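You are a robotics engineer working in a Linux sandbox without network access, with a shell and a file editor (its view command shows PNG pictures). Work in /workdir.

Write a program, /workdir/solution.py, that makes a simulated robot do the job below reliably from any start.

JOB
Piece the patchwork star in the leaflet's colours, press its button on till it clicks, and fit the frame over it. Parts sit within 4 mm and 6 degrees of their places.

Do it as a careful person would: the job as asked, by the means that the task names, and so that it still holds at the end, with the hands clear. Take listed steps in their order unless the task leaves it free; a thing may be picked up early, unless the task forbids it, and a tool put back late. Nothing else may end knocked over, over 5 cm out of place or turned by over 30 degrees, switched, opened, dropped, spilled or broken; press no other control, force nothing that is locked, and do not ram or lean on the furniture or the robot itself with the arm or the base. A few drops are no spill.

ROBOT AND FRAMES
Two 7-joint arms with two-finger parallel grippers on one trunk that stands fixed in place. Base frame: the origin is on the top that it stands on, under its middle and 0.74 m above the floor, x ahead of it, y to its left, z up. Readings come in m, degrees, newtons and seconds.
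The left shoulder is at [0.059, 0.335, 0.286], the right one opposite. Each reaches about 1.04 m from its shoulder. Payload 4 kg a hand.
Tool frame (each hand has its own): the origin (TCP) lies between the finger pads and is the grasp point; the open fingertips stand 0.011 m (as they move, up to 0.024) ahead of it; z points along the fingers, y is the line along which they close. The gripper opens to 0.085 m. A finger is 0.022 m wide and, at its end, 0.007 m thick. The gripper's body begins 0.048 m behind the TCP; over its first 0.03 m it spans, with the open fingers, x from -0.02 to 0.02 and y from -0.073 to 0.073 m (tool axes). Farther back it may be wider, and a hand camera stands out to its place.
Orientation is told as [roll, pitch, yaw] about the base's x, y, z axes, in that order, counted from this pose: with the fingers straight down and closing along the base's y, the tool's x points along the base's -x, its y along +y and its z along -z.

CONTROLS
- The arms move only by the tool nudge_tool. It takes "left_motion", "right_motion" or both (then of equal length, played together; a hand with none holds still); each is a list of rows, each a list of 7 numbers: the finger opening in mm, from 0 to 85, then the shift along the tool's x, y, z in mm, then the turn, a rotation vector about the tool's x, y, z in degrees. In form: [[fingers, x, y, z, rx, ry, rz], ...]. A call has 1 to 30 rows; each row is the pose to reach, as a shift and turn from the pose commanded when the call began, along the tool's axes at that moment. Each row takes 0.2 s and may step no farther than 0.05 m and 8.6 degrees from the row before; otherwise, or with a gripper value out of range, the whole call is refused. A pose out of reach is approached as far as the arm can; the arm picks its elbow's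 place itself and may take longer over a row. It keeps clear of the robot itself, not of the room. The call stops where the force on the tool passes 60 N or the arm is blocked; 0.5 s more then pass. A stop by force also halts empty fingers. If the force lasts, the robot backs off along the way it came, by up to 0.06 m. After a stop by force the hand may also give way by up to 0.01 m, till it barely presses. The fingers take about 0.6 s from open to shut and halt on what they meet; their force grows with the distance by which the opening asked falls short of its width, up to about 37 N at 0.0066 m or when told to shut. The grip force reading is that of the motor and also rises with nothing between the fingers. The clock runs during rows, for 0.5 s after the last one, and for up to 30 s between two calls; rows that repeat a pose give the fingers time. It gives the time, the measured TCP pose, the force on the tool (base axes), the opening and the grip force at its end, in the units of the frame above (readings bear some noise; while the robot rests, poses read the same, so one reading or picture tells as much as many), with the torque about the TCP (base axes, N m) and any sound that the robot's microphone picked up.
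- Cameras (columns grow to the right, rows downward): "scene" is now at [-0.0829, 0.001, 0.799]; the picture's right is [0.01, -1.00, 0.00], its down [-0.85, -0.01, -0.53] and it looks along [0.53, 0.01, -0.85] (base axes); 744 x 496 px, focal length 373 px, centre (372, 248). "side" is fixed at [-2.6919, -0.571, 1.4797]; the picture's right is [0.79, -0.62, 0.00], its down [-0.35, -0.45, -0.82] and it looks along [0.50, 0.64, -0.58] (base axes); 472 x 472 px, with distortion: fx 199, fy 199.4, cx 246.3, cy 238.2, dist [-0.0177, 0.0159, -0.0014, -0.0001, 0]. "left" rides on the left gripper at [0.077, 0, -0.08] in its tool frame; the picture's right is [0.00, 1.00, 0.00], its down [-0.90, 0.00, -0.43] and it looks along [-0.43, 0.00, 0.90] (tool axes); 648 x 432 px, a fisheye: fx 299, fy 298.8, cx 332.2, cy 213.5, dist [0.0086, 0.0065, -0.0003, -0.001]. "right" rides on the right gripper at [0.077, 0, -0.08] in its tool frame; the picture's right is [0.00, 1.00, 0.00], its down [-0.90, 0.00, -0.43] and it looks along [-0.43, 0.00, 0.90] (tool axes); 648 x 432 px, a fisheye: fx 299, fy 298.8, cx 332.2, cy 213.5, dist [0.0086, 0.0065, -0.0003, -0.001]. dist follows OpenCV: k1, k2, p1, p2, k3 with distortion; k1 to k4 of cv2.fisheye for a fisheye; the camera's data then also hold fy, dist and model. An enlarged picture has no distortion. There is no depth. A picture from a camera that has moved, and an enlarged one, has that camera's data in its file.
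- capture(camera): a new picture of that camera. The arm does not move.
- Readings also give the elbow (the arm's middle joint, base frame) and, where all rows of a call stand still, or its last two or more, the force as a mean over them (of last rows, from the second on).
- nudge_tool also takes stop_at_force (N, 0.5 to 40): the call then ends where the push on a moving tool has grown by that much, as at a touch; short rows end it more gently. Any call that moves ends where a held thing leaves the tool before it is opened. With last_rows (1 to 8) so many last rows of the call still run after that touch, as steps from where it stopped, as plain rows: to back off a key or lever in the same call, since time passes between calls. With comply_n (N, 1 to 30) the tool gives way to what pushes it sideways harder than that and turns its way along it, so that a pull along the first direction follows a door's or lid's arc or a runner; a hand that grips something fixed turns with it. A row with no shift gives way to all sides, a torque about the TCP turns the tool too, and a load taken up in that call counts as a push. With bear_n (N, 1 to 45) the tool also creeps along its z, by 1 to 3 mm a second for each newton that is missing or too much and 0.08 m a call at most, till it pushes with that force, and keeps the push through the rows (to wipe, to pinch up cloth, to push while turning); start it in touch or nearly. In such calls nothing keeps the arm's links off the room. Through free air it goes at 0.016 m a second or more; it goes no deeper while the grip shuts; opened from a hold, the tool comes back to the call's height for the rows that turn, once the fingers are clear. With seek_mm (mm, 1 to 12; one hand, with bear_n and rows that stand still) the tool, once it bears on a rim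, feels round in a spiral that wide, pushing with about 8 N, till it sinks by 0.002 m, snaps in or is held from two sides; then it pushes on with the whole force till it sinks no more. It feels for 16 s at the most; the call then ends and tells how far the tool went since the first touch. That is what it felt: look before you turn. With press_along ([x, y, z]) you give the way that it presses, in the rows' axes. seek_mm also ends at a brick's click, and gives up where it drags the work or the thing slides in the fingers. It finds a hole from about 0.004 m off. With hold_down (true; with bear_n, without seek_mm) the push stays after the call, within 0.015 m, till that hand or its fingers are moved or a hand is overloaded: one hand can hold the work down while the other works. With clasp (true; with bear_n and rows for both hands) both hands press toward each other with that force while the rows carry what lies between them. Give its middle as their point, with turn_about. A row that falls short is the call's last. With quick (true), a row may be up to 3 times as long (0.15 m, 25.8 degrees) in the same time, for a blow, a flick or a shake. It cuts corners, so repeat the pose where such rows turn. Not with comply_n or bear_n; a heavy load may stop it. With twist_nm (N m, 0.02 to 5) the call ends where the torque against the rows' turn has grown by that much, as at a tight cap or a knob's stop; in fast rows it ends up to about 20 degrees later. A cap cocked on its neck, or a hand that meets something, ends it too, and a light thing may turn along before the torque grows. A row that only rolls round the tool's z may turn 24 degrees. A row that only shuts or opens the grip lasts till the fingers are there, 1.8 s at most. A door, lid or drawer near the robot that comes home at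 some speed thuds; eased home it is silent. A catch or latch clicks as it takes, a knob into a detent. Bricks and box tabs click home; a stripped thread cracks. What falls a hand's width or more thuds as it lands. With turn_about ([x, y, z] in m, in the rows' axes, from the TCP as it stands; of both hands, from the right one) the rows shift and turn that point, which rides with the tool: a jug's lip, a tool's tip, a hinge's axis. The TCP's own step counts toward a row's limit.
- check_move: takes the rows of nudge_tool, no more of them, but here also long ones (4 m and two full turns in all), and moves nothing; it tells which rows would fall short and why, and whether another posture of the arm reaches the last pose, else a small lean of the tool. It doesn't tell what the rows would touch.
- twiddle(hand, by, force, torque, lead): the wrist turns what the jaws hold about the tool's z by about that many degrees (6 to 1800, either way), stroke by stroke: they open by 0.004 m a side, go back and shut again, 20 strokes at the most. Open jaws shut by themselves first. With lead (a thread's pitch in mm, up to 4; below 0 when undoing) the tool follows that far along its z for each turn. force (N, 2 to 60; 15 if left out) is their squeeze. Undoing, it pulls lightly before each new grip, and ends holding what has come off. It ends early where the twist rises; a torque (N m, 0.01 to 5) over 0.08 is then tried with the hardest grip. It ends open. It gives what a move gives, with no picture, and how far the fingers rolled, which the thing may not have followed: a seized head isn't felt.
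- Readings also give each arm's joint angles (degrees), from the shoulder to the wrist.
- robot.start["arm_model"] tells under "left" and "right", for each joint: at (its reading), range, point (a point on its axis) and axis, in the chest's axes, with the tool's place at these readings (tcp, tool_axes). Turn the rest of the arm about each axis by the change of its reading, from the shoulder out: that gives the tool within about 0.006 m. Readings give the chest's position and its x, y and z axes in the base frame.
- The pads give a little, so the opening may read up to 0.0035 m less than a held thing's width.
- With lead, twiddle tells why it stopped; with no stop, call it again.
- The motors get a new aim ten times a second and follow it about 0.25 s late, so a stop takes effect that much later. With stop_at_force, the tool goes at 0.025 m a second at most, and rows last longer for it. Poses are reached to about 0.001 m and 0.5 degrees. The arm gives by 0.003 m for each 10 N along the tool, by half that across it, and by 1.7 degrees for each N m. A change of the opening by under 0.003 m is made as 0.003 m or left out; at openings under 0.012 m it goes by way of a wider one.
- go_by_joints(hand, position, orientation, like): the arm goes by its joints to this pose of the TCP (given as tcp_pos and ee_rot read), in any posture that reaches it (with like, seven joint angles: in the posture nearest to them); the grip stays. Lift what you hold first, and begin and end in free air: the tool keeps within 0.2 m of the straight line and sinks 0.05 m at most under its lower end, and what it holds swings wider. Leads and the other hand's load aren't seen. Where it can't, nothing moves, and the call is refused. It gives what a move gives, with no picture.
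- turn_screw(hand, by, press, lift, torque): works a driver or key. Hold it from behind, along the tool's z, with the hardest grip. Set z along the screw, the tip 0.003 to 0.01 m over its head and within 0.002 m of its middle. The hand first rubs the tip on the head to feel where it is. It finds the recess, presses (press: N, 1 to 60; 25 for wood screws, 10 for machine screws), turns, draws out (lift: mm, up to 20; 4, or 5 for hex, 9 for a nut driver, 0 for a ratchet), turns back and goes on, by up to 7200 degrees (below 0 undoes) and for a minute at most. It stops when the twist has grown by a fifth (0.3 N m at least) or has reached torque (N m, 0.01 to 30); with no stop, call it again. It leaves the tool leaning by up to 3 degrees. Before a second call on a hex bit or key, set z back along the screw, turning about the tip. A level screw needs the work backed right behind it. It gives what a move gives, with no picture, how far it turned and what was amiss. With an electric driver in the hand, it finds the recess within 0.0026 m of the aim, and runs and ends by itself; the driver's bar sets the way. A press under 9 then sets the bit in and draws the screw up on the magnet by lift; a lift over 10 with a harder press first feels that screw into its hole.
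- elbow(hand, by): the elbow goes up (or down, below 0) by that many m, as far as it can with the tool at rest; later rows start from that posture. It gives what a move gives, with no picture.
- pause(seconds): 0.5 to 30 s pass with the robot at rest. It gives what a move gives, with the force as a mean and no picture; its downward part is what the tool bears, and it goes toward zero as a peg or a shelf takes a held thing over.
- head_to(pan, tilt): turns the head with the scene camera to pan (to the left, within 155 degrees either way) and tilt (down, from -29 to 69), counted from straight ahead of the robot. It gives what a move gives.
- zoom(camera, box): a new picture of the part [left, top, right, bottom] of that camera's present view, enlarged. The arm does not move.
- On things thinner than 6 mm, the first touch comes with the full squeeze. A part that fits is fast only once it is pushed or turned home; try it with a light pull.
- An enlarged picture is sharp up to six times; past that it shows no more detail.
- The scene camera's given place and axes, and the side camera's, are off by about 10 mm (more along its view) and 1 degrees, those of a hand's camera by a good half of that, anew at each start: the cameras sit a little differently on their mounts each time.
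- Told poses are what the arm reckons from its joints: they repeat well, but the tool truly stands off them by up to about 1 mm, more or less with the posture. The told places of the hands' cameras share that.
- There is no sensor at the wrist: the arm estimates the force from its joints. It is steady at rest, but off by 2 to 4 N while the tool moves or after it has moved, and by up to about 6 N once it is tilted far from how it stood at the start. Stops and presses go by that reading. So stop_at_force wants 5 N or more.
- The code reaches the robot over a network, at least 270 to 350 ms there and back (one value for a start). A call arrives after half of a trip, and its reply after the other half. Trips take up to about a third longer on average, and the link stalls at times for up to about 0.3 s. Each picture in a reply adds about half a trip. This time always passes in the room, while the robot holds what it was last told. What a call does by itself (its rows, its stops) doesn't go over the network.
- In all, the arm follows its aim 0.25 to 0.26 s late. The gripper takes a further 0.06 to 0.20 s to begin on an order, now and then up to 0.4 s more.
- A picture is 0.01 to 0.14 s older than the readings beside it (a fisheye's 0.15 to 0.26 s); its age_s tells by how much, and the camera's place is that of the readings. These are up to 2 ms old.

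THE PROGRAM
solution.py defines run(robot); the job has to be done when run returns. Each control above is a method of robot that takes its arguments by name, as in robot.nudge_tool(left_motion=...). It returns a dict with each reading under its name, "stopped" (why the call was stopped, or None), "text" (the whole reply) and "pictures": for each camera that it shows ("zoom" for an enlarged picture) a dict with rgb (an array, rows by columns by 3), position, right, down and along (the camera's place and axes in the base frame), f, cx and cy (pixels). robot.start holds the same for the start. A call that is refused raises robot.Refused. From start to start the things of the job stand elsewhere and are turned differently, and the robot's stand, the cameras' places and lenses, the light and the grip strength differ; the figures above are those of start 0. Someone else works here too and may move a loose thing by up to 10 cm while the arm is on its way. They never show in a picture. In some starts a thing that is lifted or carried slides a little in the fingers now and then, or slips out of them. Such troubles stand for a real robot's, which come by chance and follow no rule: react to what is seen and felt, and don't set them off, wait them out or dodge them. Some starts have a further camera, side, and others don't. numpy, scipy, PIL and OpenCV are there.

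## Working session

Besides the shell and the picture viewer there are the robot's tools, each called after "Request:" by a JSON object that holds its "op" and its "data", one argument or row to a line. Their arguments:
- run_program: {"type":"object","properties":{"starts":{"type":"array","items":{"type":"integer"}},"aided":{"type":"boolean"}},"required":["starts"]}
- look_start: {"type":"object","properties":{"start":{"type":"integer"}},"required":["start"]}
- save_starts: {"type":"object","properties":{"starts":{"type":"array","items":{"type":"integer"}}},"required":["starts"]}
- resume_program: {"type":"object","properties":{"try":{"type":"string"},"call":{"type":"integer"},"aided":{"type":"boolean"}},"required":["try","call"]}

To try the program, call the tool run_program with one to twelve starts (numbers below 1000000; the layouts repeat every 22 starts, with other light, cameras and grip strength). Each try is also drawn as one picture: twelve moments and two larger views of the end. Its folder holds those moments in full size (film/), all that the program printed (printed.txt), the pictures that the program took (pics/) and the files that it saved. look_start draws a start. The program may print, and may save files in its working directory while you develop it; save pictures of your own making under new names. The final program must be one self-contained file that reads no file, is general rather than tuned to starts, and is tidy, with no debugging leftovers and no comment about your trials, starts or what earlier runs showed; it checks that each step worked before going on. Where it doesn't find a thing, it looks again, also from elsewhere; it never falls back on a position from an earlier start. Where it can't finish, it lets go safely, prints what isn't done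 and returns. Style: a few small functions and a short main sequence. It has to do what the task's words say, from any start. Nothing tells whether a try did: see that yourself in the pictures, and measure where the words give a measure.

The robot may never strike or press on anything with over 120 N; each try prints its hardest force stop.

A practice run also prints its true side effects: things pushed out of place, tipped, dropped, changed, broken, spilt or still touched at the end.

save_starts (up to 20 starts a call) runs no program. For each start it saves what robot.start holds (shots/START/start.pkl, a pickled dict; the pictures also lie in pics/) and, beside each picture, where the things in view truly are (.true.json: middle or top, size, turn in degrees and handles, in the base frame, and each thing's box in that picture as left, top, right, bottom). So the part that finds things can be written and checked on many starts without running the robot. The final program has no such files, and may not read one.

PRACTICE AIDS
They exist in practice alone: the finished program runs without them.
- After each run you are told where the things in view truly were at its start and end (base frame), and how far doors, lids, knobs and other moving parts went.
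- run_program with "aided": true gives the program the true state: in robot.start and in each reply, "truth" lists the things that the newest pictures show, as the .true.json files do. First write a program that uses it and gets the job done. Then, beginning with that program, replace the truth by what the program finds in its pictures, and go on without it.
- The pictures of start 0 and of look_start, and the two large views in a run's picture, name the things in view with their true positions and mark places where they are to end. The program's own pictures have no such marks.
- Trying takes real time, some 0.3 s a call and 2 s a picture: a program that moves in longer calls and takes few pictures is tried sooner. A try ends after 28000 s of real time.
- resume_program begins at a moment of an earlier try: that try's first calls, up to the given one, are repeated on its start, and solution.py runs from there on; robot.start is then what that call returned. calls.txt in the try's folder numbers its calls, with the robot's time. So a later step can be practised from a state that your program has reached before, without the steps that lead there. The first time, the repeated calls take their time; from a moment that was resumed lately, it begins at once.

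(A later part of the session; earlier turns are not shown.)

```bash
cd /workdir && cat src/a_models.py src/b_vision.py
```

```text
"""Pieces the patchwork star, presses its button on and fits the frame.

Lengths are in mm, angles in degrees, poses are 4 x 4 matrices in the base frame. Each part is found by its colour
and outline, and then measured by fitting the edges of its model to a picture from the hand that works on it.
"""
from contextlib import suppress
from dataclasses import dataclass
from functools import cached_property
from itertools import product

import cv2
import numpy as np
from numpy.linalg import inv, norm
from scipy.ndimage import gaussian_filter
from scipy.spatial import ConvexHull
from scipy.spatial.transform import Rotation
from scipy.stats.qmc import Halton


# ---------------------------------------------------------------- geometry

def pose(x=0.0, y=0.0, z=0.0, rx=0.0, ry=0.0, rz=0.0):
    """The pose with this shift and this rotation vector."""
    return pose_of([x, y, z], Rotation.from_rotvec([rx, ry, rz], degrees=True).as_matrix())


def pose_of(position, axes):
    matrix = np.eye(4)
    matrix[:3, :3], matrix[:3, 3] = axes, position
    return matrix


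def apply(matrix, points):
    return np.asarray(points, float) @ matrix[:3, :3].T + matrix[:3, 3]


def turn_of(matrix):
    return Rotation.from_matrix(matrix[:3, :3]).as_rotvec(degrees=True)


def tilt_of(matrix):
    return np.degrees(np.arccos(np.clip(matrix[2, 2], -1, 1)))


def heading(vector):
    return np.degrees(np.arctan2(vector[1], vector[0]))


def direction(angle):
    return np.array([np.cos(np.radians(angle)), np.sin(np.radians(angle))])


def raised(matrix, height):
    return pose(z=height) @ matrix


def apart(first, second):
    """The level distance between two poses."""
    return norm(first[:2, 3] - second[:2, 3])


def corners(sides, inset=0.0):
    """The corners of a convex outline whose sides are given as (direction of the normal, distance)."""
    normals = np.array([direction(angle) for angle, _ in sides])
    offsets = np.array([distance - inset for _, distance in sides])
    return np.array([np.linalg.solve(normals[[i - 1, i]], offsets[[i - 1, i]]) for i in range(len(sides))])


def regular(count, distance):
    return [(360 * i / count, distance) for i in range(count)]


# ---------------------------------------------------------------- models

class Shape:
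    """A rigid model: short edges to look for in pictures, and convex solids for sight lines and clearance."""

    def __init__(self, name, sides=(), height=0.0, symmetry=360, stride=10.0, hem=-np.inf):
        self.name, self.sides, self.height, self.symmetry, self.stride = name, sides, height, symmetry, stride
        self.hem = hem  # below this height it is bare wood
        self.radius = norm(corners(sides), axis=1).max() if sides else 0.0
        self.ends, self.faces, self.creases, self.solids = [], [], [], []

    def add_edge(self, start, end, faces, crease=False):
        """An edge shows where it is the outline; a crease also where both of its faces are in view."""
        count = int(round(norm(np.subtract(end, start)) / self.stride + 0.25))
        cuts = np.linspace(start, end, count + 1)
        self.ends += list(zip(cuts, cuts[1:]))
        self.faces += [faces] * count
        self.creases += [crease] * count

    def add_solid(self, points):
        self.solids.append(np.unique(ConvexHull(points).equations.round(5), axis=0))

    def loft(self, profile, creases=(), sides=None, hollow=False):
        """Adds a body, or a ring of bars, with this profile of (inset, height) all round the outline."""
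        sides = sides or self.sides
        rings = np.array([np.c_[corners(sides, inset), np.full(len(sides), z)] for inset, z in profile])
        steps = np.diff(profile + profile[:1], axis=0)
        steps = [steps[-1], *steps] if hollow else [(-1, 0), *steps[:-1], (1, 0)]
        for i, (angle, _) in enumerate(sides):
            following = (i + 1) % len(sides)
            normals = [[*direction(angle) * up, inward] for inward, up in steps]
            for k, ring in enumerate(rings):
                self.add_edge(ring[i], ring[following], normals[k:k + 2], k in creases)
            if hollow:
                self.add_solid(rings[:, [i, following]].reshape(-1, 3))
            else:
                self.add_edge(rings[1, i], rings[-2, i], [[*direction(a), 0] for a in (sides[i - 1][0], angle)])
        if not hollow:
            self.add_solid(rings.reshape(-1, 3))
        return self

    def join(self, things):
        for thing in things:
            self.ends += list(apply(thing.pose, thing.shape.ends))
            self.faces += list(thing.shape.faces @ thing.pose[:3, :3].T)
            self.creases += thing.shape.creases
            self.solids += [solid @ inv(thing.pose) for solid in thing.shape.solids]
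        return self

    def distance(self, points):
        """How far each point lies outside."""
        return np.min([(points @ solid[:, :3].T + solid[:, 3]).max(1) for solid in self.solids], axis=0)

    @cached_property
    def skin(self):
        """Points spread over the surface, and their normals."""
        box = np.array([2 * self.radius, 2 * self.radius, self.height]) + 2
        points = (Halton(3, scramble=False).random(30000) - 0.5) * box + [0, 0, self.height / 2]
        points = points[np.abs(self.distance(points)) < 1][:400]
        normals = np.array([self.distance(points + step) - self.distance(points) for step in np.eye(3) / 1e3]).T * 1e3
        return points - normals * self.distance(points)[:, None], normals


@dataclass(eq=False)
class Thing:
    shape: Shape
    pose: np.ndarray
    colour: str = ""

    def __str__(self):
        return f"{self.colour} {self.shape.name}"

    def at(self, where):
        return Thing(self.shape, where, self.colour)

    @property
    def middle(self):
        return apply(self.pose, [0, 0, self.shape.height / 2])

    def outline(self, height=0.0, inset=0.0):
        """Points all round the thing at this height."""
        ring = corners(self.shape.sides, inset)
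        ring = np.linspace(ring, np.roll(ring, 1, axis=0), 4, endpoint=False).reshape(-1, 2)
        return apply(self.pose, np.c_[ring, np.full(len(ring), height)])

    def surface(self):
        return apply(self.pose, self.shape.skin[0])

    def distance(self, points):
        return self.shape.distance(apply(inv(self.pose), points))

    def alike(self):
        """The poses in which the thing would look the same."""
        return [self.pose @ pose(rz=turn) for turn in range(0, 360, max(self.shape.symmetry, 45))]

    def misfit(self, place):
        """How far its farthest corner lies off the place."""
        return min(norm(self.outline() - self.at(goal).outline(), axis=1).max() for goal in place.alike())

    def meets(self, eye, points, margin=0.0):
        """At what share of its way to each point a line from the eye meets the thing, grown by the margin."""
        points, eye = apply(inv(self.pose), points), apply(inv(self.pose), eye)
        share = np.full(len(points), np.inf)
        for solid in self.shape.solids:
            rate = (points - eye) @ solid[:, :3].T + 1e-9
            crossing = (margin - solid[:, 3] - solid[:, :3] @ eye) / rate
            enters, leaves = np.where(rate < 0, crossing, 0).max(1), np.where(rate > 0, crossing, np.inf).min(1)
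            share = np.where(enters < np.minimum(leaves, share), enters, share)
        return share


def patch(name, sides, symmetry):
    return Shape(name, sides, 20, symmetry, hem=12.5).loft([(1.5, 0), (0, 2.8), (0, 12.5), (0.05, 18), (1.8, 20)], [2])


SQUARE = patch("square", regular(4, 24.6), 90)
TRIANGLE = patch("triangle", [(0, 17.05), (90, 31.35), (135, 12.16), (225, 12.16), (270, 31.35)], 360)
DIAMOND = patch("diamond", [(0, 42), (67.5, 17.28), (112.5, 17.28), (180, 42), (247.5, 17.28), (292.5, 17.28)], 180)
BUTTON = Shape("button", regular(24, 11.93), 13.5, 15, 3).loft([(1.3, 0), (0, 1.3), (0, 9.8), (7, 13.2)], [2])
for bore in zip(corners(regular(6, 3)), np.roll(corners(regular(6, 3)), 1, axis=0)):
    BUTTON.add_edge(*np.c_[bore, [0, 0]], [[0, 0, -1]] * 2, crease=True)
FRAME = Shape("frame", regular(4, 110), 31.2, 90, 16)
FRAME.loft([(0, 0), (0, 20.2), (14.3, 20.2), (14.3, 0)], hollow=True)
FRAME.loft([(0, 20.2), (0, 28.2), (3, 31.2), (26.15, 31.2), (27.65, 29.2), (27.65, 20.2)], [1, 2, 3, 4], hollow=True)
TRAY = Shape("tray", [(0, 110.85), (90, 110.85), (180, 110.85), (270, 132.8)], 0, 360, 16)
TRAY.loft([(1, -12), (0, -11), (0, -1), (1, 0)])
TRAY.loft([(0, 0), (0, 14.2), (7.7, 14.2), (8.9, 11.7), (8.9, 0)], [1, 2, 3], regular(4, 94.8), hollow=True)
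TRAY.loft([(0, 0), (0, 1), (0, 25), (1.2, 27)], sides=regular(12, 2.95))
MAT = Shape("mat", [(0, 436), (90, 176), (180, 436), (270, 176)], 0, 180, 30).loft([(0, -2), (0, -1), (0, 0)])
TRAY_FLOOR = 12.0  # above the mat
PIN_TOP = 27.0  # above the tray's floor
TOLERANCE = 3.5  # how far a corner of a laid patch may lie off its place
FABRICS = {"cream": SQUARE, "pink": TRIANGLE, "red": DIAMOND, "blue": DIAMOND, "orange": DIAMOND, "green": DIAMOND}
PARTS = {**FABRICS, "brass": BUTTON, "brown": FRAME}
# The patches' places in the tray's frame, which has its origin at the foot of the pin and the name plate toward -y.
PLACES = {SQUARE: [pose(rz=turn) @ pose(60.3, 60.3) for turn in range(0, 360, 90)],
          TRIANGLE: [pose(rz=turn) @ pose(67.75) for turn in range(0, 360, 90)],
          DIAMOND: [pose(rz=22.5 + turn) @ pose(46.2) for turn in range(0, 360, 45)]}


def fingertip(gap):
    """How far the fingertips stand ahead of the TCP: their links swing them forward as they close."""
    return np.sqrt(57.5 ** 2 - (gap / 2 - 5.5) ** 2) - 33.12


def fingers(gap):
    """The two fingers in the tool frame, with the edges of their pads that the hand's camera sees."""
    shape, tip = Shape("fingers", stride=6), fingertip(gap)
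    root = tip - 37.5
    for side in (1, -1):
        face, rubber, back, link = (side * (gap / 2 + depth) for depth in (0, 1.57, 6.6, 30))
        for start, end in [((11, back, root), (11, back, tip - 4)), ((11, rubber, root), (11, rubber, tip - 5)),
                           ((-11, face, root), (-11, face, tip - 6)), ((7, face, tip), (-7, face, tip)),
                           ((11, rubber, root), (11, back, root))]:
            shape.add_edge(start, end, [[1, 0, 0], [-1, 0, 0]])
        shape.add_solid(list(product((-11, 11), (face, back), (root, tip))))
        shape.add_solid([(x, y, z) for x in (-8, 8) for y, z in
                         [(back, tip - 5), (back + 6 * side, tip - 5), (link, root - 25), (back, root - 25)]])
        shape.add_solid([(x, y, z) for x in (-13, 13) for y, z in
                         [(rubber, root), (link, root - 3), (75 * side, -65), (15 * side, -65)]])
    shape.add_solid(list(product((-25, 25), (-60, 60), (-100, -50))))
    return shape


def hand_points(gap):
    """The points of the fingers, the gripper's body and the camera that would touch something first."""
    tip, face = fingertip(gap), gap / 2
    half = [(x, face + depth, tip - back) for x, back in [(-11, 4), (-7, 0), (0, 0), (7, 0), (11, 4)] for depth in (0, 6.6)]
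    half += [(x, face + depth, tip - back) for x in (-8, 8) for depth, back in [(12, 8), (30, 38)]]
    half += [(-20, 64 + gap / 9, -48), (20, 64 + gap / 9, -48), (100, 45, -68), (-45, 45, -160)]
    return np.r_[half, np.multiply(half, (1, -1, 1))]


# ---------------------------------------------------------------- pictures

# colour: the ranges of its hue, saturation and value
COLOURS = {"red": ((-12, 18), (0.43, 1), (0.4, 1)), "orange": ((19, 62), (0.25, 1), (0.5, 1)),
           "green": ((75, 165), (0.17, 1), (0.35, 1)), "blue": ((190, 250), (0.2, 1), (0.33, 1)),
           "pink": ((-45, 24), (0.08, 0.47), (0.55, 1)), "cream": ((30, 100), (0, 0.42), (0.55, 1)),
           "brass": ((25, 62), (0.3, 1), (0.42, 1)), "brown": ((5, 36), (0.25, 1), (0.12, 0.9)),
           "wooden": ((18, 60), (0.25, 1), (0.25, 1)), "mat": ((-90, 270), (0, 0.3), (0.03, 0.55))}


class View:
    """An undistorted picture, the pose of the camera that took it, and the fingers that stand in it."""

    def __init__(self, picture, correction=np.eye(4)):
        axes = Rotation.from_matrix(np.c_[picture["right"], picture["down"], picture["along"]]).as_matrix()
        self.pose = pose_of(1000 * np.array(picture["position"]), axes) @ correction
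        self.eye, self.rgb, self.fingers = self.pose[:3, 3], np.float32(picture["rgb"]), []
        self.focal, self.centre = picture["f"], np.array([picture["cx"], picture["cy"]]) - 0.5

    def project(self, points):
        local = apply(inv(self.pose), points)
        return local[..., :2] / np.maximum(local[..., 2:], 1e-3) * self.focal + self.centre

    def rays(self, pixels):
        local = np.c_[(pixels - self.centre) / self.focal, np.ones(len(pixels))]
        return local @ self.pose[:3, :3].T / norm(local, axis=1, keepdims=True)

    def shows(self, pixels, border=4):
        return ((pixels > border) & (pixels < np.array(self.rgb.shape[1::-1]) - 1 - border)).all(-1)

    def sees(self, points, others):
        clear = [other.meets(self.eye, points, 0.3) > 1 for other in (*self.fingers, *others)]
        return np.all([self.shows(self.project(points)), *clear], axis=0)

    def grain(self, point):
        """The size of a pixel at this point."""
        return norm(point - self.eye) / self.focal

    def sample(self, pixels, border=cv2.BORDER_REPLICATE):
        return cv2.remap(self.rgb, np.float32(np.clip(pixels, -9, 9999)), None, cv2.INTER_LINEAR, borderMode=border)


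def has_colour(rgb, colour):
    hue, saturation, value = np.moveaxis(cv2.cvtColor(np.float32(rgb) / 255, cv2.COLOR_RGB2HSV), -1, 0)
    channels = (hue + 90) % 360 - 90, saturation, np.minimum(value, 1)
    inside = np.all([(low <= c) & (c <= high) for c, (low, high) in zip(channels, COLOURS[colour])], axis=0)
    glare = (value > 0.92) & (saturation < 0.3 if colour == "brass" else saturation < 0.1)
    return inside | glare if colour in ("pink", "cream", "brass") else inside


def outline_score(filling, ground, shape, yaw, cell):
    """At each place, up to 1: how well the one mask fills the shape's outline and the other surrounds it."""
    half = int((shape.radius + 20) / cell)

    def filled(inset):
        outline = corners(shape.sides, inset) @ pose(rz=yaw)[:2, :2].T / cell + half
        return cv2.fillConvexPoly(np.zeros((2 * half + 1,) * 2, np.float32), np.int32(outline * 16), 1, shift=4)

    inside, around = filled(cell / 2), filled(-8 - cell) - filled(-2)
    if shape is FRAME:
        inside, around = inside - filled(27), around + filled(40) - filled(50)
    return sum(cv2.filter2D(np.float32(mask), -1, area / area.sum(), borderType=cv2.BORDER_CONSTANT)
               for mask, area in ((filling, inside), (ground, around))) - 1


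def coloured(rgb, colour, cell):
    """Where a picture with pixels of this size has the colour. Orange fabric is told from wood by its stripes."""
    mask = has_colour(cv2.GaussianBlur(rgb, (0, 0), 1.2 / cell), colour)
    if colour == "orange":
        blue = np.log(rgb[..., 2] + 25)
        detail = cv2.GaussianBlur(blue, (0, 0), 0.7 / cell) - cv2.GaussianBlur(blue, (0, 0), 1.6 / cell)
        mask &= cv2.GaussianBlur(np.float32(np.abs(detail) > 0.015), (0, 0), 2 / cell) > 0.5
    return mask


def spot(view, shape, colour, middle, radius, least):
    """Things of this shape and colour that stand about as high as the middle: (score, rough thing), best first."""
    cell = 3.0 if shape in (TRAY, FRAME) else 1.25
    steps = np.arange(-radius, radius, cell)
    x, y = np.meshgrid(middle[0] + steps, middle[1] + steps)
    above = view.sample(view.project(np.dstack([x, y, np.full_like(x, middle[2] + shape.height - 3)])),
                        cv2.BORDER_CONSTANT)
    filling = coloured(above, colour, cell)
    ground = coloured(above, "mat", cell) if shape in (TRAY, FRAME) else ~filling
    filling = ~ground if shape is FRAME else filling  # its varnish mirrors the light
    yaws = np.arange(0, shape.symmetry, 5)
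    scores = np.array([outline_score(filling, ground, shape, yaw, cell) for yaw in yaws])
    best, found = scores.max(0), []
    while best.max() > least and len(found) < 12:
        i, j = np.unravel_index(best.argmax(), best.shape)
        where = pose(x[i, j], y[i, j], middle[2], rz=yaws[scores[:, i, j].argmax()])
        found.append((best[i, j], Thing(shape, where, colour)))
        best[np.hypot(x - x[i, j], y - y[i, j]) < 1.5 * min(distance for _, distance in shape.sides)] = 0
    return found


def visible_edges(view, thing, others):
    """The ends, in the thing's own frame, of those of its edges that should show in the view."""
    ends = np.array(thing.shape.ends)
    facing = np.einsum("nfk,nk->nf", thing.shape.faces, apply(inv(thing.pose), view.eye) - ends[:, 0]) > 0
    pixels = view.project(apply(thing.pose, ends))
    drawn = (facing.sum(1) == 1) | (facing.all(1) & thing.shape.creases)
    ends = ends[drawn & view.shows(pixels).all(1) & (norm(pixels[:, 1] - pixels[:, 0], axis=1) > 1.5)]
    middles = apply(thing.pose, ends.mean(1))
    return ends[(thing.meets(view.eye, middles, -0.05) > 1) & view.sees(middles, others)]


def picture_edges(view, pixels, normals, reach, keep=6):
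    """Across each stretch of pixels: the offsets of the strongest colour steps, and their weights from 0 to 1."""
    offsets = np.arange(-reach - 2, reach + 2.1, 0.5)
    along = np.linspace(pixels[:, 0], pixels[:, 1], 14, axis=1)[:, 1:-1]
    grid = along[:, :, None] + offsets[:, None] * normals[:, None, None]
    colours = view.sample(grid.reshape(-1, len(offsets), 2)).reshape(*grid.shape[:3], 3).mean(1)
    step = norm(np.sqrt(colours[:, 4:] + 10) - np.sqrt(colours[:, :-4] + 10), axis=2)
    before, here, after = step[:, :-2], step[:, 1:-1], step[:, 2:]
    peaks = here * (here >= cv2.dilate(step, np.ones((1, 7)))[:, 1:-1])
    exact = offsets[3:-3] + 0.25 * np.clip((after - before) / np.maximum(2 * here - before - after, 1e-6), -1, 1)
    order = np.argsort(-peaks, axis=1)[:, :keep]
    strength = np.take_along_axis(peaks, order, 1) ** 2
    return np.take_along_axis(exact, order, 1), strength / (strength + 0.1 + 0.1 * strength[:, :1])


def best_shift(slopes, offsets, weights):
    """The shift, each part from -1 to 1, that lays the most model edges on picture edges; and their share."""
    def agreement(shifts, width):
        misses = np.float32(shifts @ slopes.T)[..., None] - np.float32(offsets)
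        return np.float32(weights) / (1 + (misses / np.float32(width)) ** 2)

    random, rows = np.random.default_rng(0), np.arange(len(slopes))
    shifts = random.uniform(-1, 1, (2000, 6)) * random.uniform(0.2, 1, (2000, 1))
    for width in np.geomspace(max(norm(slopes, axis=1).mean() / 4, 1.0), 0.7, 7):
        scores = agreement(shifts, width).max(2).mean(1) - 0.01 * (shifts ** 2).sum(1)
        elite = shifts[np.argsort(-scores)[:40]]
        scatter = np.linalg.cholesky(inv(slopes.T @ slopes * 3 / (len(slopes) * width ** 2) + 12 * np.eye(6)))
        shifts = np.r_[elite, np.clip(elite.repeat(20, 0) + random.normal(size=(800, 6)) @ scatter.T, -1.2, 1.2)]
    shift = elite[0]
    for _ in range(8):
        match = agreement(shift, 0.8)
        weighted = slopes.T * match.max(1) ** 2
        shift = np.linalg.solve(weighted @ slopes + np.eye(6), weighted @ offsets[rows, match.argmax(1)])
    return shift, agreement(shift, 1.2).max(1).mean()


def fit(views, thing, spread, others=(), passes=(1.0, 0.3), pivot=np.eye(4)):
    """The thing where its edges show it, and the share of the edges that were found.

    The spread tells how far to search: three shifts and three turns, of a pivot that is given in the thing's frame.
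    """
    def stepped(step):
        return thing.pose @ pivot @ pose(*step) @ inv(pivot)

    def clues(view, ends):
        pixels, middles = view.project(apply(thing.pose, ends)), ends.mean(1)
        normals = (pixels[:, 1] - pixels[:, 0]) @ [[0, -1], [1, 0]]
        normals /= norm(normals, axis=1, keepdims=True)
        moved = np.array([view.project(apply(stepped(step), middles)) for step in np.diag(span / 100)])
        slopes = 100 * ((moved - view.project(apply(thing.pose, middles))) * normals).sum(2).T
        return slopes, *picture_edges(view, pixels, normals, int(np.clip(1.2 * norm(slopes, axis=1).max(), 6, 160)))

    for span in np.outer(passes, spread):
        edges = [(view, visible_edges(view, thing, others)) for view in views]
        if sum(len(ends) for _, ends in edges) < 8:
            return thing, 0.0
        shift, support = best_shift(*map(np.vstack, zip(*(clues(view, ends) for view, ends in edges if len(ends)))))
        thing = thing.at(stepped(shift * span))
    return thing, support


def best_fit(views, guesses, spread, others=(), **options):
    return max((fit(views, guess, spread, others, **options) for guess in guesses), key=lambda found: found[1])


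class Scene:
    """A coarse copy of a view, with the depth and the colour's name that the known things give each pixel."""
    STEP = 3

    def __init__(self, view, known, point):
        self.view, self.cell = view, self.STEP * view.grain(point)
        self.rgb = cv2.GaussianBlur(view.rgb, (0, 0), 1 / view.grain(point))[::self.STEP, ::self.STEP]
        size, known = self.rgb.shape[:2], [*view.fingers, *known]
        rays = view.rays(self.STEP * np.argwhere(np.ones(size))[:, ::-1])
        depth, names = np.full(len(rays), np.inf), np.full(len(rays), "beyond")
        for thing in known:
            meets = thing.meets(view.eye, view.eye + rays, 5 if thing in view.fingers else 0.5)
            front = meets < depth
            depth[front] = meets[front]
            heights = apply(inv(thing.pose), view.eye + rays[front] * meets[front, None])[:, 2]
            names[front] = np.where(heights < thing.shape.hem, "wooden", thing.colour)
        self.depth, self.names = depth.reshape(size), names.reshape(size)


class Palette:
    """How often each named colour has shown in which tint."""
    BINS = (100, 80, 14)

    def __init__(self):
        self.counts = {}

    def tints(self, rgb):
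        red, green, blue = np.moveaxis(np.log(np.minimum(rgb, 255) + 10), -1, 0)
        bins = np.stack([(red - green + 1.2) / 0.03, (blue - green + 2.2) / 0.04, (green - 2.2) / 0.25])
        return np.ravel_multi_index(np.int32(bins), self.BINS, mode="clip")

    def learn(self, scene):
        for name in np.unique(scene.names):
            samples = scene.rgb[cv2.erode(np.uint8(scene.names == name), np.ones((3, 3))) > 0]
            shaded = np.multiply.outer((0.4, 0.55, 0.75, 1, 1, 1.25), samples)
            counts = np.bincount(self.tints(shaded).ravel(), minlength=np.prod(self.BINS)) * scene.cell
            self.counts[name] = self.counts.get(name, 0) + counts

    def likelihood(self, name, rgb):
        counts = self.counts.get(name, np.zeros(self.BINS)).reshape(self.BINS)
        density = gaussian_filter(counts, (0.8, 1, 1)) + 0.2 * gaussian_filter(counts, (2.5, 3, 3))
        return np.log(density.ravel()[self.tints(rgb)] / max(counts.sum(), 1) + 3e-6)

    def share(self, view, thing, others=()):
        """How much of what the view shows of an upright thing's top has its colour."""
        points, grain = thing.surface()[thing.shape.skin[1][:, 2] > 0.8], view.grain(thing.middle)
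        x, y = np.int32(view.project(points[view.sees(points, others)])).T
        rgb = cv2.GaussianBlur(view.rgb, (0, 0), 1 / grain)[y, x]
        own, *ground = [self.likelihood(name, rgb) for name in (thing.colour, "wooden", "mat")]
        return ((own > np.max(ground, axis=0)) | coloured(view.rgb, thing.colour, grain)[y, x]).sum() / max(len(x), 1)


class Evidence(Scene):
    """How much each pixel speaks for a part's colour, or for its bare wood, rather than for what is expected there."""

    def __init__(self, view, known, part, palette):
        super().__init__(view, known, part.middle)
        self.shape, expected = part.shape, np.zeros(self.names.shape)
        for name in np.unique(self.names):
            expected[self.names == name] = palette.likelihood(name, self.rgb[self.names == name])
        own = np.array([palette.likelihood(name, self.rgb) for name in (part.colour, "wooden")])
        expected = np.maximum(expected, np.where(self.names == "beyond", own[1], -10))  # the table is wooden, too
        self.maps = np.float32(np.tanh((own - np.maximum(expected, -10)) / 2.5) - np.tanh((own.max(0) - own) / 5))
        self.maps[:, self.names == "hand"] = 0

    def lookup(self, maps, points, layers=0):
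        pixels = self.view.project(points)
        shown = self.view.shows(pixels)
        x, y = np.moveaxis(np.int32(pixels * shown[..., None] / self.STEP + 0.5), -1, 0)
        return maps[layers, y, x] * (shown & (norm(points - self.view.eye, axis=-1) < self.depth[y, x] + 4))

    def around(self, points):
        """How much is unexplained around each point."""
        blobs = cv2.morphologyEx(np.float32(self.maps.max(0) > 0.5), cv2.MORPH_OPEN, np.ones((int(5 / self.cell),) * 2))
        return self.lookup(cv2.GaussianBlur(blobs + (self.maps[0] > 0.5), (0, 0), 0.3 * self.shape.radius / self.cell)[None], points)

    def scores(self, poses):
        """How well the part would explain the view in each of the poses."""
        (points, normals), axes = self.shape.skin, poses[:, :3, :3].transpose(0, 2, 1)
        sight = self.view.eye - poses[:, :3, 3]
        facing = np.maximum(np.einsum("nij,nj->ni", axes, sight / norm(sight, axis=1, keepdims=True)) @ normals.T, 0)
        values = self.lookup(self.maps, points @ axes + poses[:, None, :3, 3], np.int32(points[:, 2] < self.shape.hem))
        return (facing * values).mean(1)


def likely_poses(evidence, shape, middle):
    """Poses near the middle, turned any way, in which a part would explain the evidence, the best first."""
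    def scattered(poses, shift, turns):
        moved = poses.copy()
        moved[:, :3, 3] += random.normal(0, shift, (len(poses), 3))
        moved[:, :3, :3] = turns.as_matrix() @ poses[:, :3, :3]
        return moved

    def scores(poses):
        return np.concatenate([sum(seen.scores(poses[i:i + 500] @ foot) for seen in evidence)
                               for i in range(0, len(poses), 500)])

    random, foot = np.random.default_rng(0), pose(z=-shape.height / 2)
    turns = Rotation.from_euler("zyz", random.uniform(0, [360, 25 if shape is FRAME else 180, 360], (6000, 3)), True)
    poses = scattered(np.array([pose(*middle)] * 6000), shape.radius / 5, turns)
    poses = poses[np.argsort(-scores(poses))[:40]]
    for step in shape.radius * np.geomspace(0.15, 0.02, 16):
        turns = Rotation.from_rotvec(random.normal(0, 1.5 * step / shape.radius, (20 * len(poses), 3)))
        trials = np.r_[poses, scattered(np.tile(poses, (20, 1, 1)), step / 2, turns)]
        poses = trials.reshape(21, -1, 4, 4)[scores(trials).reshape(21, -1).argmax(0), np.arange(len(poses))]
    return poses[np.argsort(-scores(poses))] @ foot


def star_in_panel(view, window):
    """The diamonds' colours in a drawing of the framed star, given the corners of the frame's window, or None."""
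    def colours(mapping, points):
        cloud = np.array(points)[:, None] + list(product((-6, -3, 0, 3, 6), repeat=2))
        return view.sample(cv2.perspectiveTransform(np.float32(cloud), mapping)).mean(1)

    heights = view.rays(window)[:, 2]
    window = np.roll(window, -np.argmin(heights + np.roll(heights, 1)), axis=0)  # the name plate is drawn lowest
    upright = cv2.getPerspectiveTransform(np.float32(corners(regular(4, 82))), window)
    seen = {shape: colours(upright, [place[:2, 3] for place in places])[None] for shape, places in PLACES.items()}
    gain = np.array([225, 210, 175]) / seen[SQUARE].mean((0, 1))
    names = ("red", "blue", "orange", "green")
    matches = np.array([has_colour(seen[DIAMOND] * gain, name)[0] for name in names])
    if (matches.sum(1) == 2).all() and (matches.sum(0) == 1).all() and np.ptp(seen[SQUARE] * gain, axis=1).max() < 70:
        return [names[i] for i in matches.argmax(0)]
    return None


def star_in_leaflet(view):
    """The diamonds' colours, in the order of their places, from the largest framed star in the view, or None."""
    light = cv2.morphologyEx(cv2.GaussianBlur(view.rgb.max(2), (0, 0), 1), cv2.MORPH_CLOSE, np.ones((5, 5)))
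    windows = []
    for level in range(50, 170, 10):
        outlines, _ = cv2.findContours(np.uint8(light > level), cv2.RETR_LIST, cv2.CHAIN_APPROX_SIMPLE)
        for hull in (cv2.convexHull(outline, clockwise=True) for outline in outlines if cv2.contourArea(outline) > 900):
            window = np.float32(cv2.approxPolyDP(hull, 0.03 * cv2.arcLength(hull, True), True)[:, 0])
            if len(window) == 4 and view.shows(window).all():
                windows.append(window)
    readings = [(cv2.contourArea(window), star_in_panel(view, window)) for window in windows]
    stars = [star for _, star in readings if star]
    return max(stars, key=lambda star: sum(area for area, other in readings if other == star), default=None)
```

```bash
cd /workdir && cat src/c_arm.py src/d_bench.py
```

```text
# ---------------------------------------------------------------- arms

DOWNWARD = np.diag([-1.0, 1.0, -1.0, 1.0])  # the tool's axes at zero roll, pitch and yaw
TOLD_MOUNT = pose(77, 0, -80, ry=-25.5) @ pose(rz=90)  # the hand's camera in the tool frame
SIGHT = pose(77, 0, -80, ry=-10)  # its z axis is the middle of what that camera sees clear of the fingers
FACING = [0, 37, 0, 105, -89, 91, 52]  # joint angles at which a hand points across at the other one
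OPEN = 85.0
FELL_SHORT = "the arm fell short"


class Trouble(Exception):
    """A step that did not work."""


def tool_pose(position, yaw, lean=0.0):
    """The fingers point down, leaning about their closing line, and the camera looks toward the yaw."""
    return pose(*position, rz=yaw) @ pose(ry=lean) @ DOWNWARD


class Arm:
    """One arm with its gripper and its camera. Its aim is the commanded pose, its pose the measured one."""

    def __init__(self, robot, side):
        self.robot, self.side, self.clicked = robot, side, False
        self.read(robot.start)
        self.aim, self.opening, self.mount, self.calibrated = self.pose, OPEN, TOLD_MOUNT, False
        model, self.lens = robot.start["arm_model"][side], robot.start["pictures"][side]
        joints = 1000 * np.array([*model["point"][1::2], model["tcp"]])
        self.shoulder = joints[0] + 1000 * np.array(robot.start["chest position"])
        self.upper_arm, self.forearm, self.hand = norm(np.diff(joints, axis=0), axis=1)
        self.mirror = np.sign(self.shoulder[1])

    def read(self, reply):
        turn = Rotation.from_euler("xyz", reply[f"{self.side}_ee_rot"], degrees=True).as_matrix()
        self.pose = pose_of(1000 * np.array(reply[f"{self.side}_tcp_pos"]), turn) @ DOWNWARD
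        self.gap = 1000 * reply[f"{self.side}_finger_gap"]
        self.joints = reply[f"{self.side}_joint angles"]
        self.force = np.array(reply[f"{self.side}_force"])
        self.clicked |= any(sound in str(reply.get("heard")) for sound in ("snap", "click"))
        return reply["stopped"]

    def strain(self, tool):
        """How near to its limits the arm stands at this pose, with the elbow up: over 1 is out of reach."""
        reach = tool[:3, 3] - self.hand * tool[:3, 2] - self.shoulder
        span, longest = norm(reach), self.upper_arm + self.forearm - 18
        if not 290 < span < longest:
            return np.inf
        hinge = np.r_[direction(heading(reach) + 90), 0]
        drop = np.arccos((span ** 2 + self.forearm ** 2 - self.upper_arm ** 2) / (2 * span * self.forearm))
        forearm = (np.cos(drop) * reach + np.sin(drop) * np.cross(hinge, reach)) / span
        bend = np.degrees(np.arccos(forearm @ tool[:3, 2]))
        wrist = np.cross(forearm, tool[:3, 2])
        roll = np.degrees(np.arctan2(wrist @ tool[:3, 0], -wrist @ tool[:3, 1]))
        return max((span / longest) ** 3, abs(bend - 65) / 47, abs(roll) / 155, 1.3 - wrist @ hinge / norm(wrist),
                   abs(self.winding(tool) - 180) / 165, abs(tool[:3, 2] @ hinge) / 0.62)

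    def winding(self, tool):
        """The tool's yaw from the arm's own direction, from 0 to 360; the wrist cannot roll through 0."""
        return (heading(tool[:3, 1]) - 90 - heading(tool[:3, 3] - self.shoulder)) % 360

    def wound(self):
        """The present winding, on that side of 0 or 360 on which the wrist stands."""
        winding = self.winding(self.aim)
        return winding + 360 * round((180 - self.mirror * self.joints[6] - winding) / 360)

    def path(self, goals, stride):
        """Poses a row apart through the goals, rolling the wrist the way that its range allows."""
        here, wound, poses = self.aim, self.wound(), []
        for goal in goals:
            swing = (heading(goal[:3, 3] - self.shoulder) - heading(here[:3, 3] - self.shoulder) + 180) % 360 - 180
            roll = (heading(goal[:3, 1]) - heading(here[:3, 1]) + 180) % 360 - 180
            if abs(roll - swing) > 10:
                roll = self.winding(goal) - wound + swing
            shift, lean = goal[:3, 3] - here[:3, 3], turn_of(inv(pose(rz=roll) @ here) @ goal)
            count = int(max(norm(shift) / stride, np.hypot(roll, norm(lean)) / 7.5)) + 1
            for share in np.arange(1, count + 1) / count:
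                axes = pose(rz=share * roll) @ here @ pose(0, 0, 0, *share * lean)
                poses.append(pose_of(here[:3, 3] + share * shift, axes[:3, :3]))
            here, wound = goal, wound + roll - swing
        return poses

    def move(self, *goals, opening=None, stride=45.0, **options):
        """Goes through the goals and rests at the last; tells why it stopped early, if it did."""
        self.opening = self.opening if opening is None else float(np.clip(opening, 0, OPEN))
        poses, stopped = self.path(goals or [self.aim], stride), None
        poses += poses[-1:]
        while poses and not stopped:
            steps = inv(self.aim) @ poses[:30]
            rows = [[self.opening, *step[:3, 3].tolist(), *turn_of(step).tolist()] for step in steps]
            stopped = self.read(self.robot.nudge_tool(**{f"{self.side}_motion": rows}, **options))
            self.aim, poses = poses[len(rows) - 1], poses[len(rows):]
            miss = inv(self.aim) @ self.pose
            if norm(miss[:3, 3]) > 4 + 0.4 * norm(self.force) or norm(turn_of(miss)) > 3:
                stopped = stopped or FELL_SHORT
            if stopped:
                self.aim = self.pose
        return stopped

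    def go(self, *goals, **options):
        """A move through free air, which has to arrive. It also mends what a stop left unknown of the aim."""
        stopped = self.move(*goals, **options)
        if stopped == FELL_SHORT:
            stopped = self.move(*goals[-1:], **options)
        if stopped:
            raise Trouble(stopped)
        miss = inv(self.aim) @ self.pose
        self.aim = self.aim @ pose(*0.3 * miss[:3, 3], *0.3 * turn_of(miss))

    def swing(self, tool, posture):
        """Goes by the joints to a tool pose, in about this posture."""
        angles = Rotation.from_matrix((tool @ DOWNWARD)[:3, :3]).as_euler("xyz", degrees=True)
        stopped = self.read(self.robot.go_by_joints(hand=self.side, position=(tool[:3, 3] / 1000).tolist(),
                                                    orientation=angles.tolist(), like=list(posture)))
        self.aim = self.pose
        if stopped:
            raise Trouble(stopped)

    def park(self):
        outward = 20 * self.mirror
        beside = tool_pose([*self.shoulder[:2] + 400 * direction(outward), 370], outward + np.clip(self.wound(), 90, 270))
        self.move(raised(self.aim, max(0, 260 - self.aim[2, 3])), beside)

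    def look(self, point, radius):
        """An enlarged picture of what lies within the radius of the point."""
        ray, field = apply(inv(self.pose @ self.mount), point), np.array([[-1, -0.8], [1, 0.6]])
        middle = np.clip(ray[:2] / ray[2], *0.7 * field)
        low, high = (np.clip(middle + side * radius / ray[2], *field) for side in (-1, 1))
        rays = np.array([low, (high[0], low[1]), (low[0], high[1]), high])
        slant = norm(rays, axis=1, keepdims=True)
        x, y = (self.lens["f"] * rays * np.arctan(slant) / slant + [self.lens["cx"], self.lens["cy"]]).T
        box = [max(0, int(edge)) for edge in (max(x[::2]), max(y[:2]), min(x[1::2]), min(y[2:]))]
        view = View(self.robot.zoom(camera=self.side, box=box)["pictures"]["zoom"], inv(TOLD_MOUNT) @ self.mount)
        self.pose = view.pose @ inv(self.mount)
        view.fingers = [Thing(fingers(self.gap), self.pose, "hand")]
        return view

    def find_mount(self):
        """Finds how the camera truly sits on the hand, from where it sees the finger pads."""
        view = self.look(self.pose[:3, 3], self.gap / 2 + 30)
        told = view.fingers.pop()
        guesses = [told.at(told.pose @ pose(x, 0, z)) for x, z in product((-10, 0, 10), range(-18, 19, 9))]
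        seen, support = best_fit([view], guesses, (12, 16, 12, 2, 2, 2), passes=(1, 0.5, 0.25, 0.25))
        if support > 0.65:
            self.mount = inv(seen.pose) @ view.pose
        return support > 0.65


# ---------------------------------------------------------------- what is where

class Bench:
    """The arms and what is known of the kit. Wanted and laid parts are in the tray's frame, a load in the tool's."""

    def __init__(self, robot):
        self.robot, self.arms, self.palette = robot, [Arm(robot, "left"), Arm(robot, "right")], Palette()
        self.arm = self.tray = self.mat = self.load = None
        self.wanted, self.laid, self.loose = [], [], []
        self.doubts = []  # where a look from afar has been misleading

    @property
    def level(self):
        """The height of the mat."""
        return self.tray.middle[2] - TRAY_FLOOR

    def other(self, arm):
        return self.arms[arm is self.arms[0]]

    def missing(self):
        return [part for part in self.wanted if part not in self.laid]

    def in_tray(self, part):
        return part.at(self.tray.pose @ part.pose)

    def in_hand(self):
        return self.load.at(self.arm.pose @ self.load.pose)

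    def things(self, but=None):
        laid = [self.in_tray(part) for part in self.laid if part is not but]
        return [thing for thing in (self.tray, *laid, *self.loose) if thing is not but]

    def near(self, point, reach, but=None):
        return [thing for thing in self.things(but) if norm(thing.middle - point) < thing.shape.radius + reach]

    def clearance(self, points, but=None):
        middle = np.mean(points, axis=0)
        near = self.near(middle, norm(points - middle, axis=1).max() + 70, but)
        return min((thing.distance(points).min() for thing in near), default=np.inf)

    def doubt(self, point):
        return sum(norm(point[:2] - other[:2]) < 20 for other in self.doubts)

    def viewpoint(self, arm, point, distance, turns=(90, 270)):
        """An easy tool pose from which the camera looks down on the point, and how awkward it is."""
        options = []
        for turn, slant in product(turns, (0, 12, -12, 24, -24, 36)):
            tool = tool_pose(point, heading(self.tray.pose[:3, 0]) + turn, slant) @ pose(z=-distance) @ inv(SIGHT)
            roll = abs(arm.winding(tool) - arm.wound())
            options.append((tool, max(arm.strain(tool), 0.85) + abs(slant) / 200 + roll / 4000))
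        return min(options, key=lambda option: option[1])

    def use(self, arm):
        """Gives the work to this arm; the other one gets out of its way."""
        if arm is not self.arm:
            self.other(arm).park()
            self.arm = arm
            arm.go(self.viewpoint(arm, self.tray.middle, 340, range(0, 360, 45))[0], opening=OPEN)
        if not arm.calibrated:
            calibrate(self)

    def overlook(self, point, distance):
        """Brings a camera over the point and tells its arm: the working one, unless the other reaches much better."""
        self.use(min(self.arms, key=lambda arm: self.viewpoint(arm, point, distance)[1] - 0.15 * (arm is self.arm)))
        self.arm.go(self.viewpoint(self.arm, point, distance)[0], opening=OPEN)
        return self.arm


def spot_tray(bench):
    """Finds roughly where the tray stands, with the head's camera."""
    for pan, tilt in [(0, 55), (35, 55), (-35, 55), (0, 40)]:
        bench.robot.head_to(pan=pan, tilt=tilt)
        view = View(bench.robot.capture(camera="scene")["pictures"]["scene"])
        for _, tray in spot(view, TRAY, "wooden", (450, 0, 20), 600, 0.35):
            return tray
        for arm in bench.arms:
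            arm.park()
        bench.arm = None
    raise Trouble("the tray is not to be seen")


def tray_in(bench, view):
    """The tray, from a picture that shows all of it."""
    def merit(trial):
        name_plate = view.sample(view.project(apply(trial[0].pose, [[(x, -122, 0) for x in range(-100, 101, 10)]])))
        return trial[1] - has_colour(name_plate, "mat").mean()

    for _, rough in spot(view, TRAY, "wooden", bench.tray.middle, 280, 0.35):
        guesses = [rough.at(rough.pose @ pose(y=-11, rz=turn) @ pose(y=11)) for turn in range(0, 360, 90)]
        best = max((fit([view], guess, (12, 12, 8, 0, 0, 4)) for guess in guesses), key=merit)
        if merit(best) > 0.42:
            return best[0]
    raise Trouble("the tray is not where it was")


def calibrate(bench):
    """Finds the mount of the working hand's camera, then turns it till opposite views of the tray agree."""
    arm, sightings = bench.arm, []
    first = min(range(0, 180, 15), key=lambda turn: sum(
        bench.viewpoint(arm, bench.tray.middle, 320, [turn + half])[1] for half in (0, 180)))
    turns = sorted((first, first + 180), key=lambda turn: abs(
        arm.winding(bench.viewpoint(arm, bench.tray.middle, 320, [turn])[0]) - arm.wound()))
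    for turn in turns:
        arm.go(bench.viewpoint(arm, bench.tray.middle, 320, [turn])[0], opening=OPEN)
        if arm.find_mount():
            break
    else:
        raise Trouble(f"the {arm.side} camera does not show its fingers")
    for turn in turns:
        arm.go(bench.viewpoint(arm, bench.tray.middle, 320, [turn])[0])
        bench.tray = tray_in(bench, arm.look(bench.tray.middle, 190))
        swings = [np.cross(axis, bench.tray.middle - arm.pose[:3, 3]) for axis in arm.pose[:3, :2].T]
        sightings.append((bench.tray.middle, np.radians(swings).T))
    (one, one_rate), (other, other_rate) = sightings
    tilt = np.linalg.solve((one_rate - other_rate)[:2], (other - one)[:2])
    if norm(tilt) > 1.5:
        raise Trouble("the views of the tray do not agree")
    arm.mount, arm.calibrated = pose(0, 0, 0, *tilt) @ arm.mount, True
    bench.tray.pose = pose(*other_rate @ tilt) @ bench.tray.pose


def find_tray(bench):
    """Measures the tray from above. Where it was known, what is laid in it helps, as some of it may be covered."""
    if not bench.wanted:
        bench.tray = spot_tray(bench)
        return bench.use(min(bench.arms, key=lambda arm: norm(bench.tray.middle - arm.shoulder)))
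    view = bench.overlook(bench.tray.middle, 340).look(bench.tray.middle, 250)
    whole = Thing(Shape("whole").join([bench.tray.at(pose()), *bench.laid]), bench.tray.pose)
    whole, support = fit([view], whole, (10, 10, 0, 0, 0, 4))
    bench.tray = bench.tray.at(whole.pose) if support > 0.42 else tray_in(bench, view)


def read_leaflet(bench):
    """The parts at their places in the tray, in the leaflet's order and colours."""
    for turn, lean in product((0, -30, 30, -75, 75, 180), (-22, -10)):
        around = bench.tray.pose @ pose(rz=turn)
        tool = around @ tool_pose([60, 20, 220], 90, lean)
        if bench.arm.strain(tool) < 1:
            bench.arm.go(tool)
            star = star_in_leaflet(bench.arm.look(apply(around, [80, 270, 50]), 200))
            if star:
                return [*(Thing(SQUARE, place, "cream") for place in PLACES[SQUARE]),
                        *(Thing(TRIANGLE, place, "pink") for place in PLACES[TRIANGLE]),
                        *(Thing(DIAMOND, place, colour) for place, colour in zip(PLACES[DIAMOND], star)),
                        Thing(BUTTON, pose(z=DIAMOND.height), "brass"), Thing(FRAME, pose(), "brown")]
    raise Trouble("the leaflet cannot be read")


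def examine(bench, part):
    """Looks from three sides for a part that lies about here, turned any way. Gives it as it lies, or None."""
    def merit(trial):
        return trial[1] + 4 * np.mean([seen.scores(trial[0].pose[None]) for seen in evidence])

    radius, views = part.shape.radius, []
    arm = bench.overlook(part.middle, 200 + 1.3 * radius)
    for tool in [pose(*arm.aim[:2, :2] @ shift) @ arm.aim for shift in ((30, 90), (30, -90), (-60, 0))]:
        arm.move(tool)
        views.append(arm.look(part.middle, radius + 55))
    known = bench.near(part.middle, radius + 100, part)
    evidence = [Evidence(view, [bench.mat, *known], part, bench.palette) for view in views]
    grid = np.mgrid[-60:61:4, -60:61:4, 6:60:4].reshape(3, -1).T + [*part.middle[:2], bench.level]
    middle = grid[sum(np.sqrt(seen.around(grid)) for seen in evidence).argmax()]
    found, support = best = max((fit(views, part.at(guess), (4, 4, 4, *[320 / radius] * 3), known, (1, 0.5, 0.25))
                                 for guess in likely_poses(evidence, part.shape, middle)[:12]), key=merit)
    if support < 0.44 or merit(best) < max(0.65, support + 0.1):
        bench.doubts.append(part.middle)
        return None
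    for level in bench.level + np.cumsum([0, TRAY_FLOOR, DIAMOND.height]):
        if np.abs(found.outline()[:, 2] - level).max() < 5.5 and tilt_of(found.pose) < 15:
            return part.at(pose(*found.middle[:2], level, rz=heading(found.pose[:3, 0])))
    return found


def mat_views(bench, positions):
    """Pictures of the mat from above these positions along it, each with the point that it is aimed at."""
    points = apply(bench.mat.pose, [(along, 0, 0) for along in positions])
    return {bench.overlook(point, 400).look(point, 250): point for point in points}


def hunt(bench, colour, views):
    """Searches for a part that does not lie flat on the mat, where the views show something unexplained."""
    views = [*views, *mat_views(bench, (-145, 145))]
    part, known = Thing(PARTS[colour], bench.tray.pose, colour), [bench.mat, *bench.things()]
    grid = apply(bench.mat.pose, np.mgrid[-500:501:5, -220:221:5, 22:23].reshape(3, -1).T)
    signs = np.max([Evidence(view, known, part, bench.palette).around(grid) for view in views], axis=0)
    signs[bench.mat.distance(grid - [0, 0, 22]) > 1] *= 0.2
    for point in bench.doubts:
        signs[norm((grid - point)[:, :2], axis=1) < 30] *= 0.6
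    for _ in range(3):
        lead = grid[signs.argmax()]
        found = examine(bench, part.at(pose(*lead[:2], bench.tray.middle[2])))
        if found:
            return found
        signs[norm(grid - lead, axis=1) < 50] = 0
    raise Trouble(f"a {part} is not to be seen")


def survey(bench):
    """Looks over the mat for the parts that are not yet laid."""
    bench.mat = bench.mat or Thing(MAT, bench.tray.pose @ pose(0, -35, -TRAY_FLOOR), "mat")
    needed, views, bench.loose = [part.colour for part in bench.missing()], mat_views(bench, (290, 0, -290)), []
    bench.mat = fit(list(views), bench.mat, (40, 40, 0, 0, 0, 3))[0]
    leads = [lead for view, colour in product(views, set(needed))
             for lead in spot(view, PARTS[colour], colour, views[view], 270, 0.6 if colour == "brown" else 0.8)]
    for _, part in sorted(leads, key=lambda lead: -lead[0]):
        free = bench.mat.distance([part.pose[:3, 3]])[0] < 1 and bench.clearance(part.outline(6, 5)) > 0
        if free and part.colour in needed and not bench.doubt(part.middle):
            needed.remove(part.colour)
            bench.loose.append(part)
    for view in views:
        bench.palette.learn(Scene(view, [bench.mat, *bench.things()], bench.tray.middle))
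    for colour in needed:
        bench.loose.append(hunt(bench, colour, views))


def level_fit(bench, view, guesses, others):
    """The best fit, at their height, of these guesses for an upright part; None unless its edges and colour show."""
    spread = (6, 6, 0, 0, 0, 0 if guesses[0].shape is BUTTON else 6)
    trials = sorted((fit([view], guess, spread, others) for guess in guesses), key=lambda trial: -trial[1])
    return next((part for part, support in trials if support > 0.45 and bench.palette.share(view, part, others) > 0.6), None)


def measure(bench, part):
    """Measures a loose part from the hand that hovers over it, or from more sides if it does not lie as expected."""
    reach = part.shape.radius + 35
    view, others = bench.arm.look(part.middle, reach), bench.near(part.middle, reach + 20, part)
    rough = [guess for _, guess in spot(view, part.shape, part.colour, part.pose[:3, 3], reach, 0.3)[:1]]
    found = level_fit(bench, view, [part, *rough], others)
    if found:
        bench.palette.learn(Scene(view, [bench.mat, found, *others], found.middle))
    found = found or examine(bench, part)
    if not found:
        raise Trouble(f"the {part} is not where it should be")
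    part.pose = found.pose


def measure_load(bench):
    """Measures how an upright load sits in the fingers, where it may have slid."""
    arm, part = bench.arm, bench.in_hand()
    view = arm.look(part.middle, part.shape.radius + 15)
    pivot = inv(bench.load.pose) @ pose(z=fingertip(arm.gap) - 4)
    slid, support = fit([view], part, (8, 1.5, 5, 1, 10, 1.5), (), (1, 0.5, 0.3), pivot)
    firm, firm_support = fit([view], part, (4, 1, 0.3, 0, 0, 1), pivot=pivot)
    found = firm if firm_support > support - 0.12 else slid
    if support < 0.45 or bench.palette.share(view, found) < 0.6:
        raise Trouble(f"the {part} sits badly in the fingers")
    bench.load.pose = inv(arm.pose) @ found.pose


def measure_tray(bench):
    """Measures the tray again from close by, as it is loose."""
    others = [*bench.near(bench.tray.middle, 130, bench.tray), *([bench.in_hand()] if bench.load else [])]
    found, support = fit([bench.arm.look(bench.tray.middle, 150)], bench.tray, (4, 4, 0, 0, 0, 2), others)
    if support < 0.4:
        raise Trouble("the tray has moved")
    bench.tray = found


def check_patches(bench):
    """Looks whether the laid patches still sit in their places; one that does not counts as loose again."""
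    view = bench.overlook(bench.tray.middle, 260).look(bench.tray.middle, 140)
    bench.tray = fit([view], bench.tray, (4, 4, 0, 0, 0, 2), bench.things(bench.tray))[0]
    for place in [part for part in bench.laid if part.colour in FABRICS]:
        there, others = bench.in_tray(place), bench.near(bench.tray.middle, 130, place)
        if view.sees(there.outline(place.shape.height + 1, 4), others).mean() > 0.75:
            found = level_fit(bench, view, [there], others)
            if not found or found.misfit(there) > TOLERANCE:
                bench.laid.remove(place)
                bench.loose.append(found or there)
```

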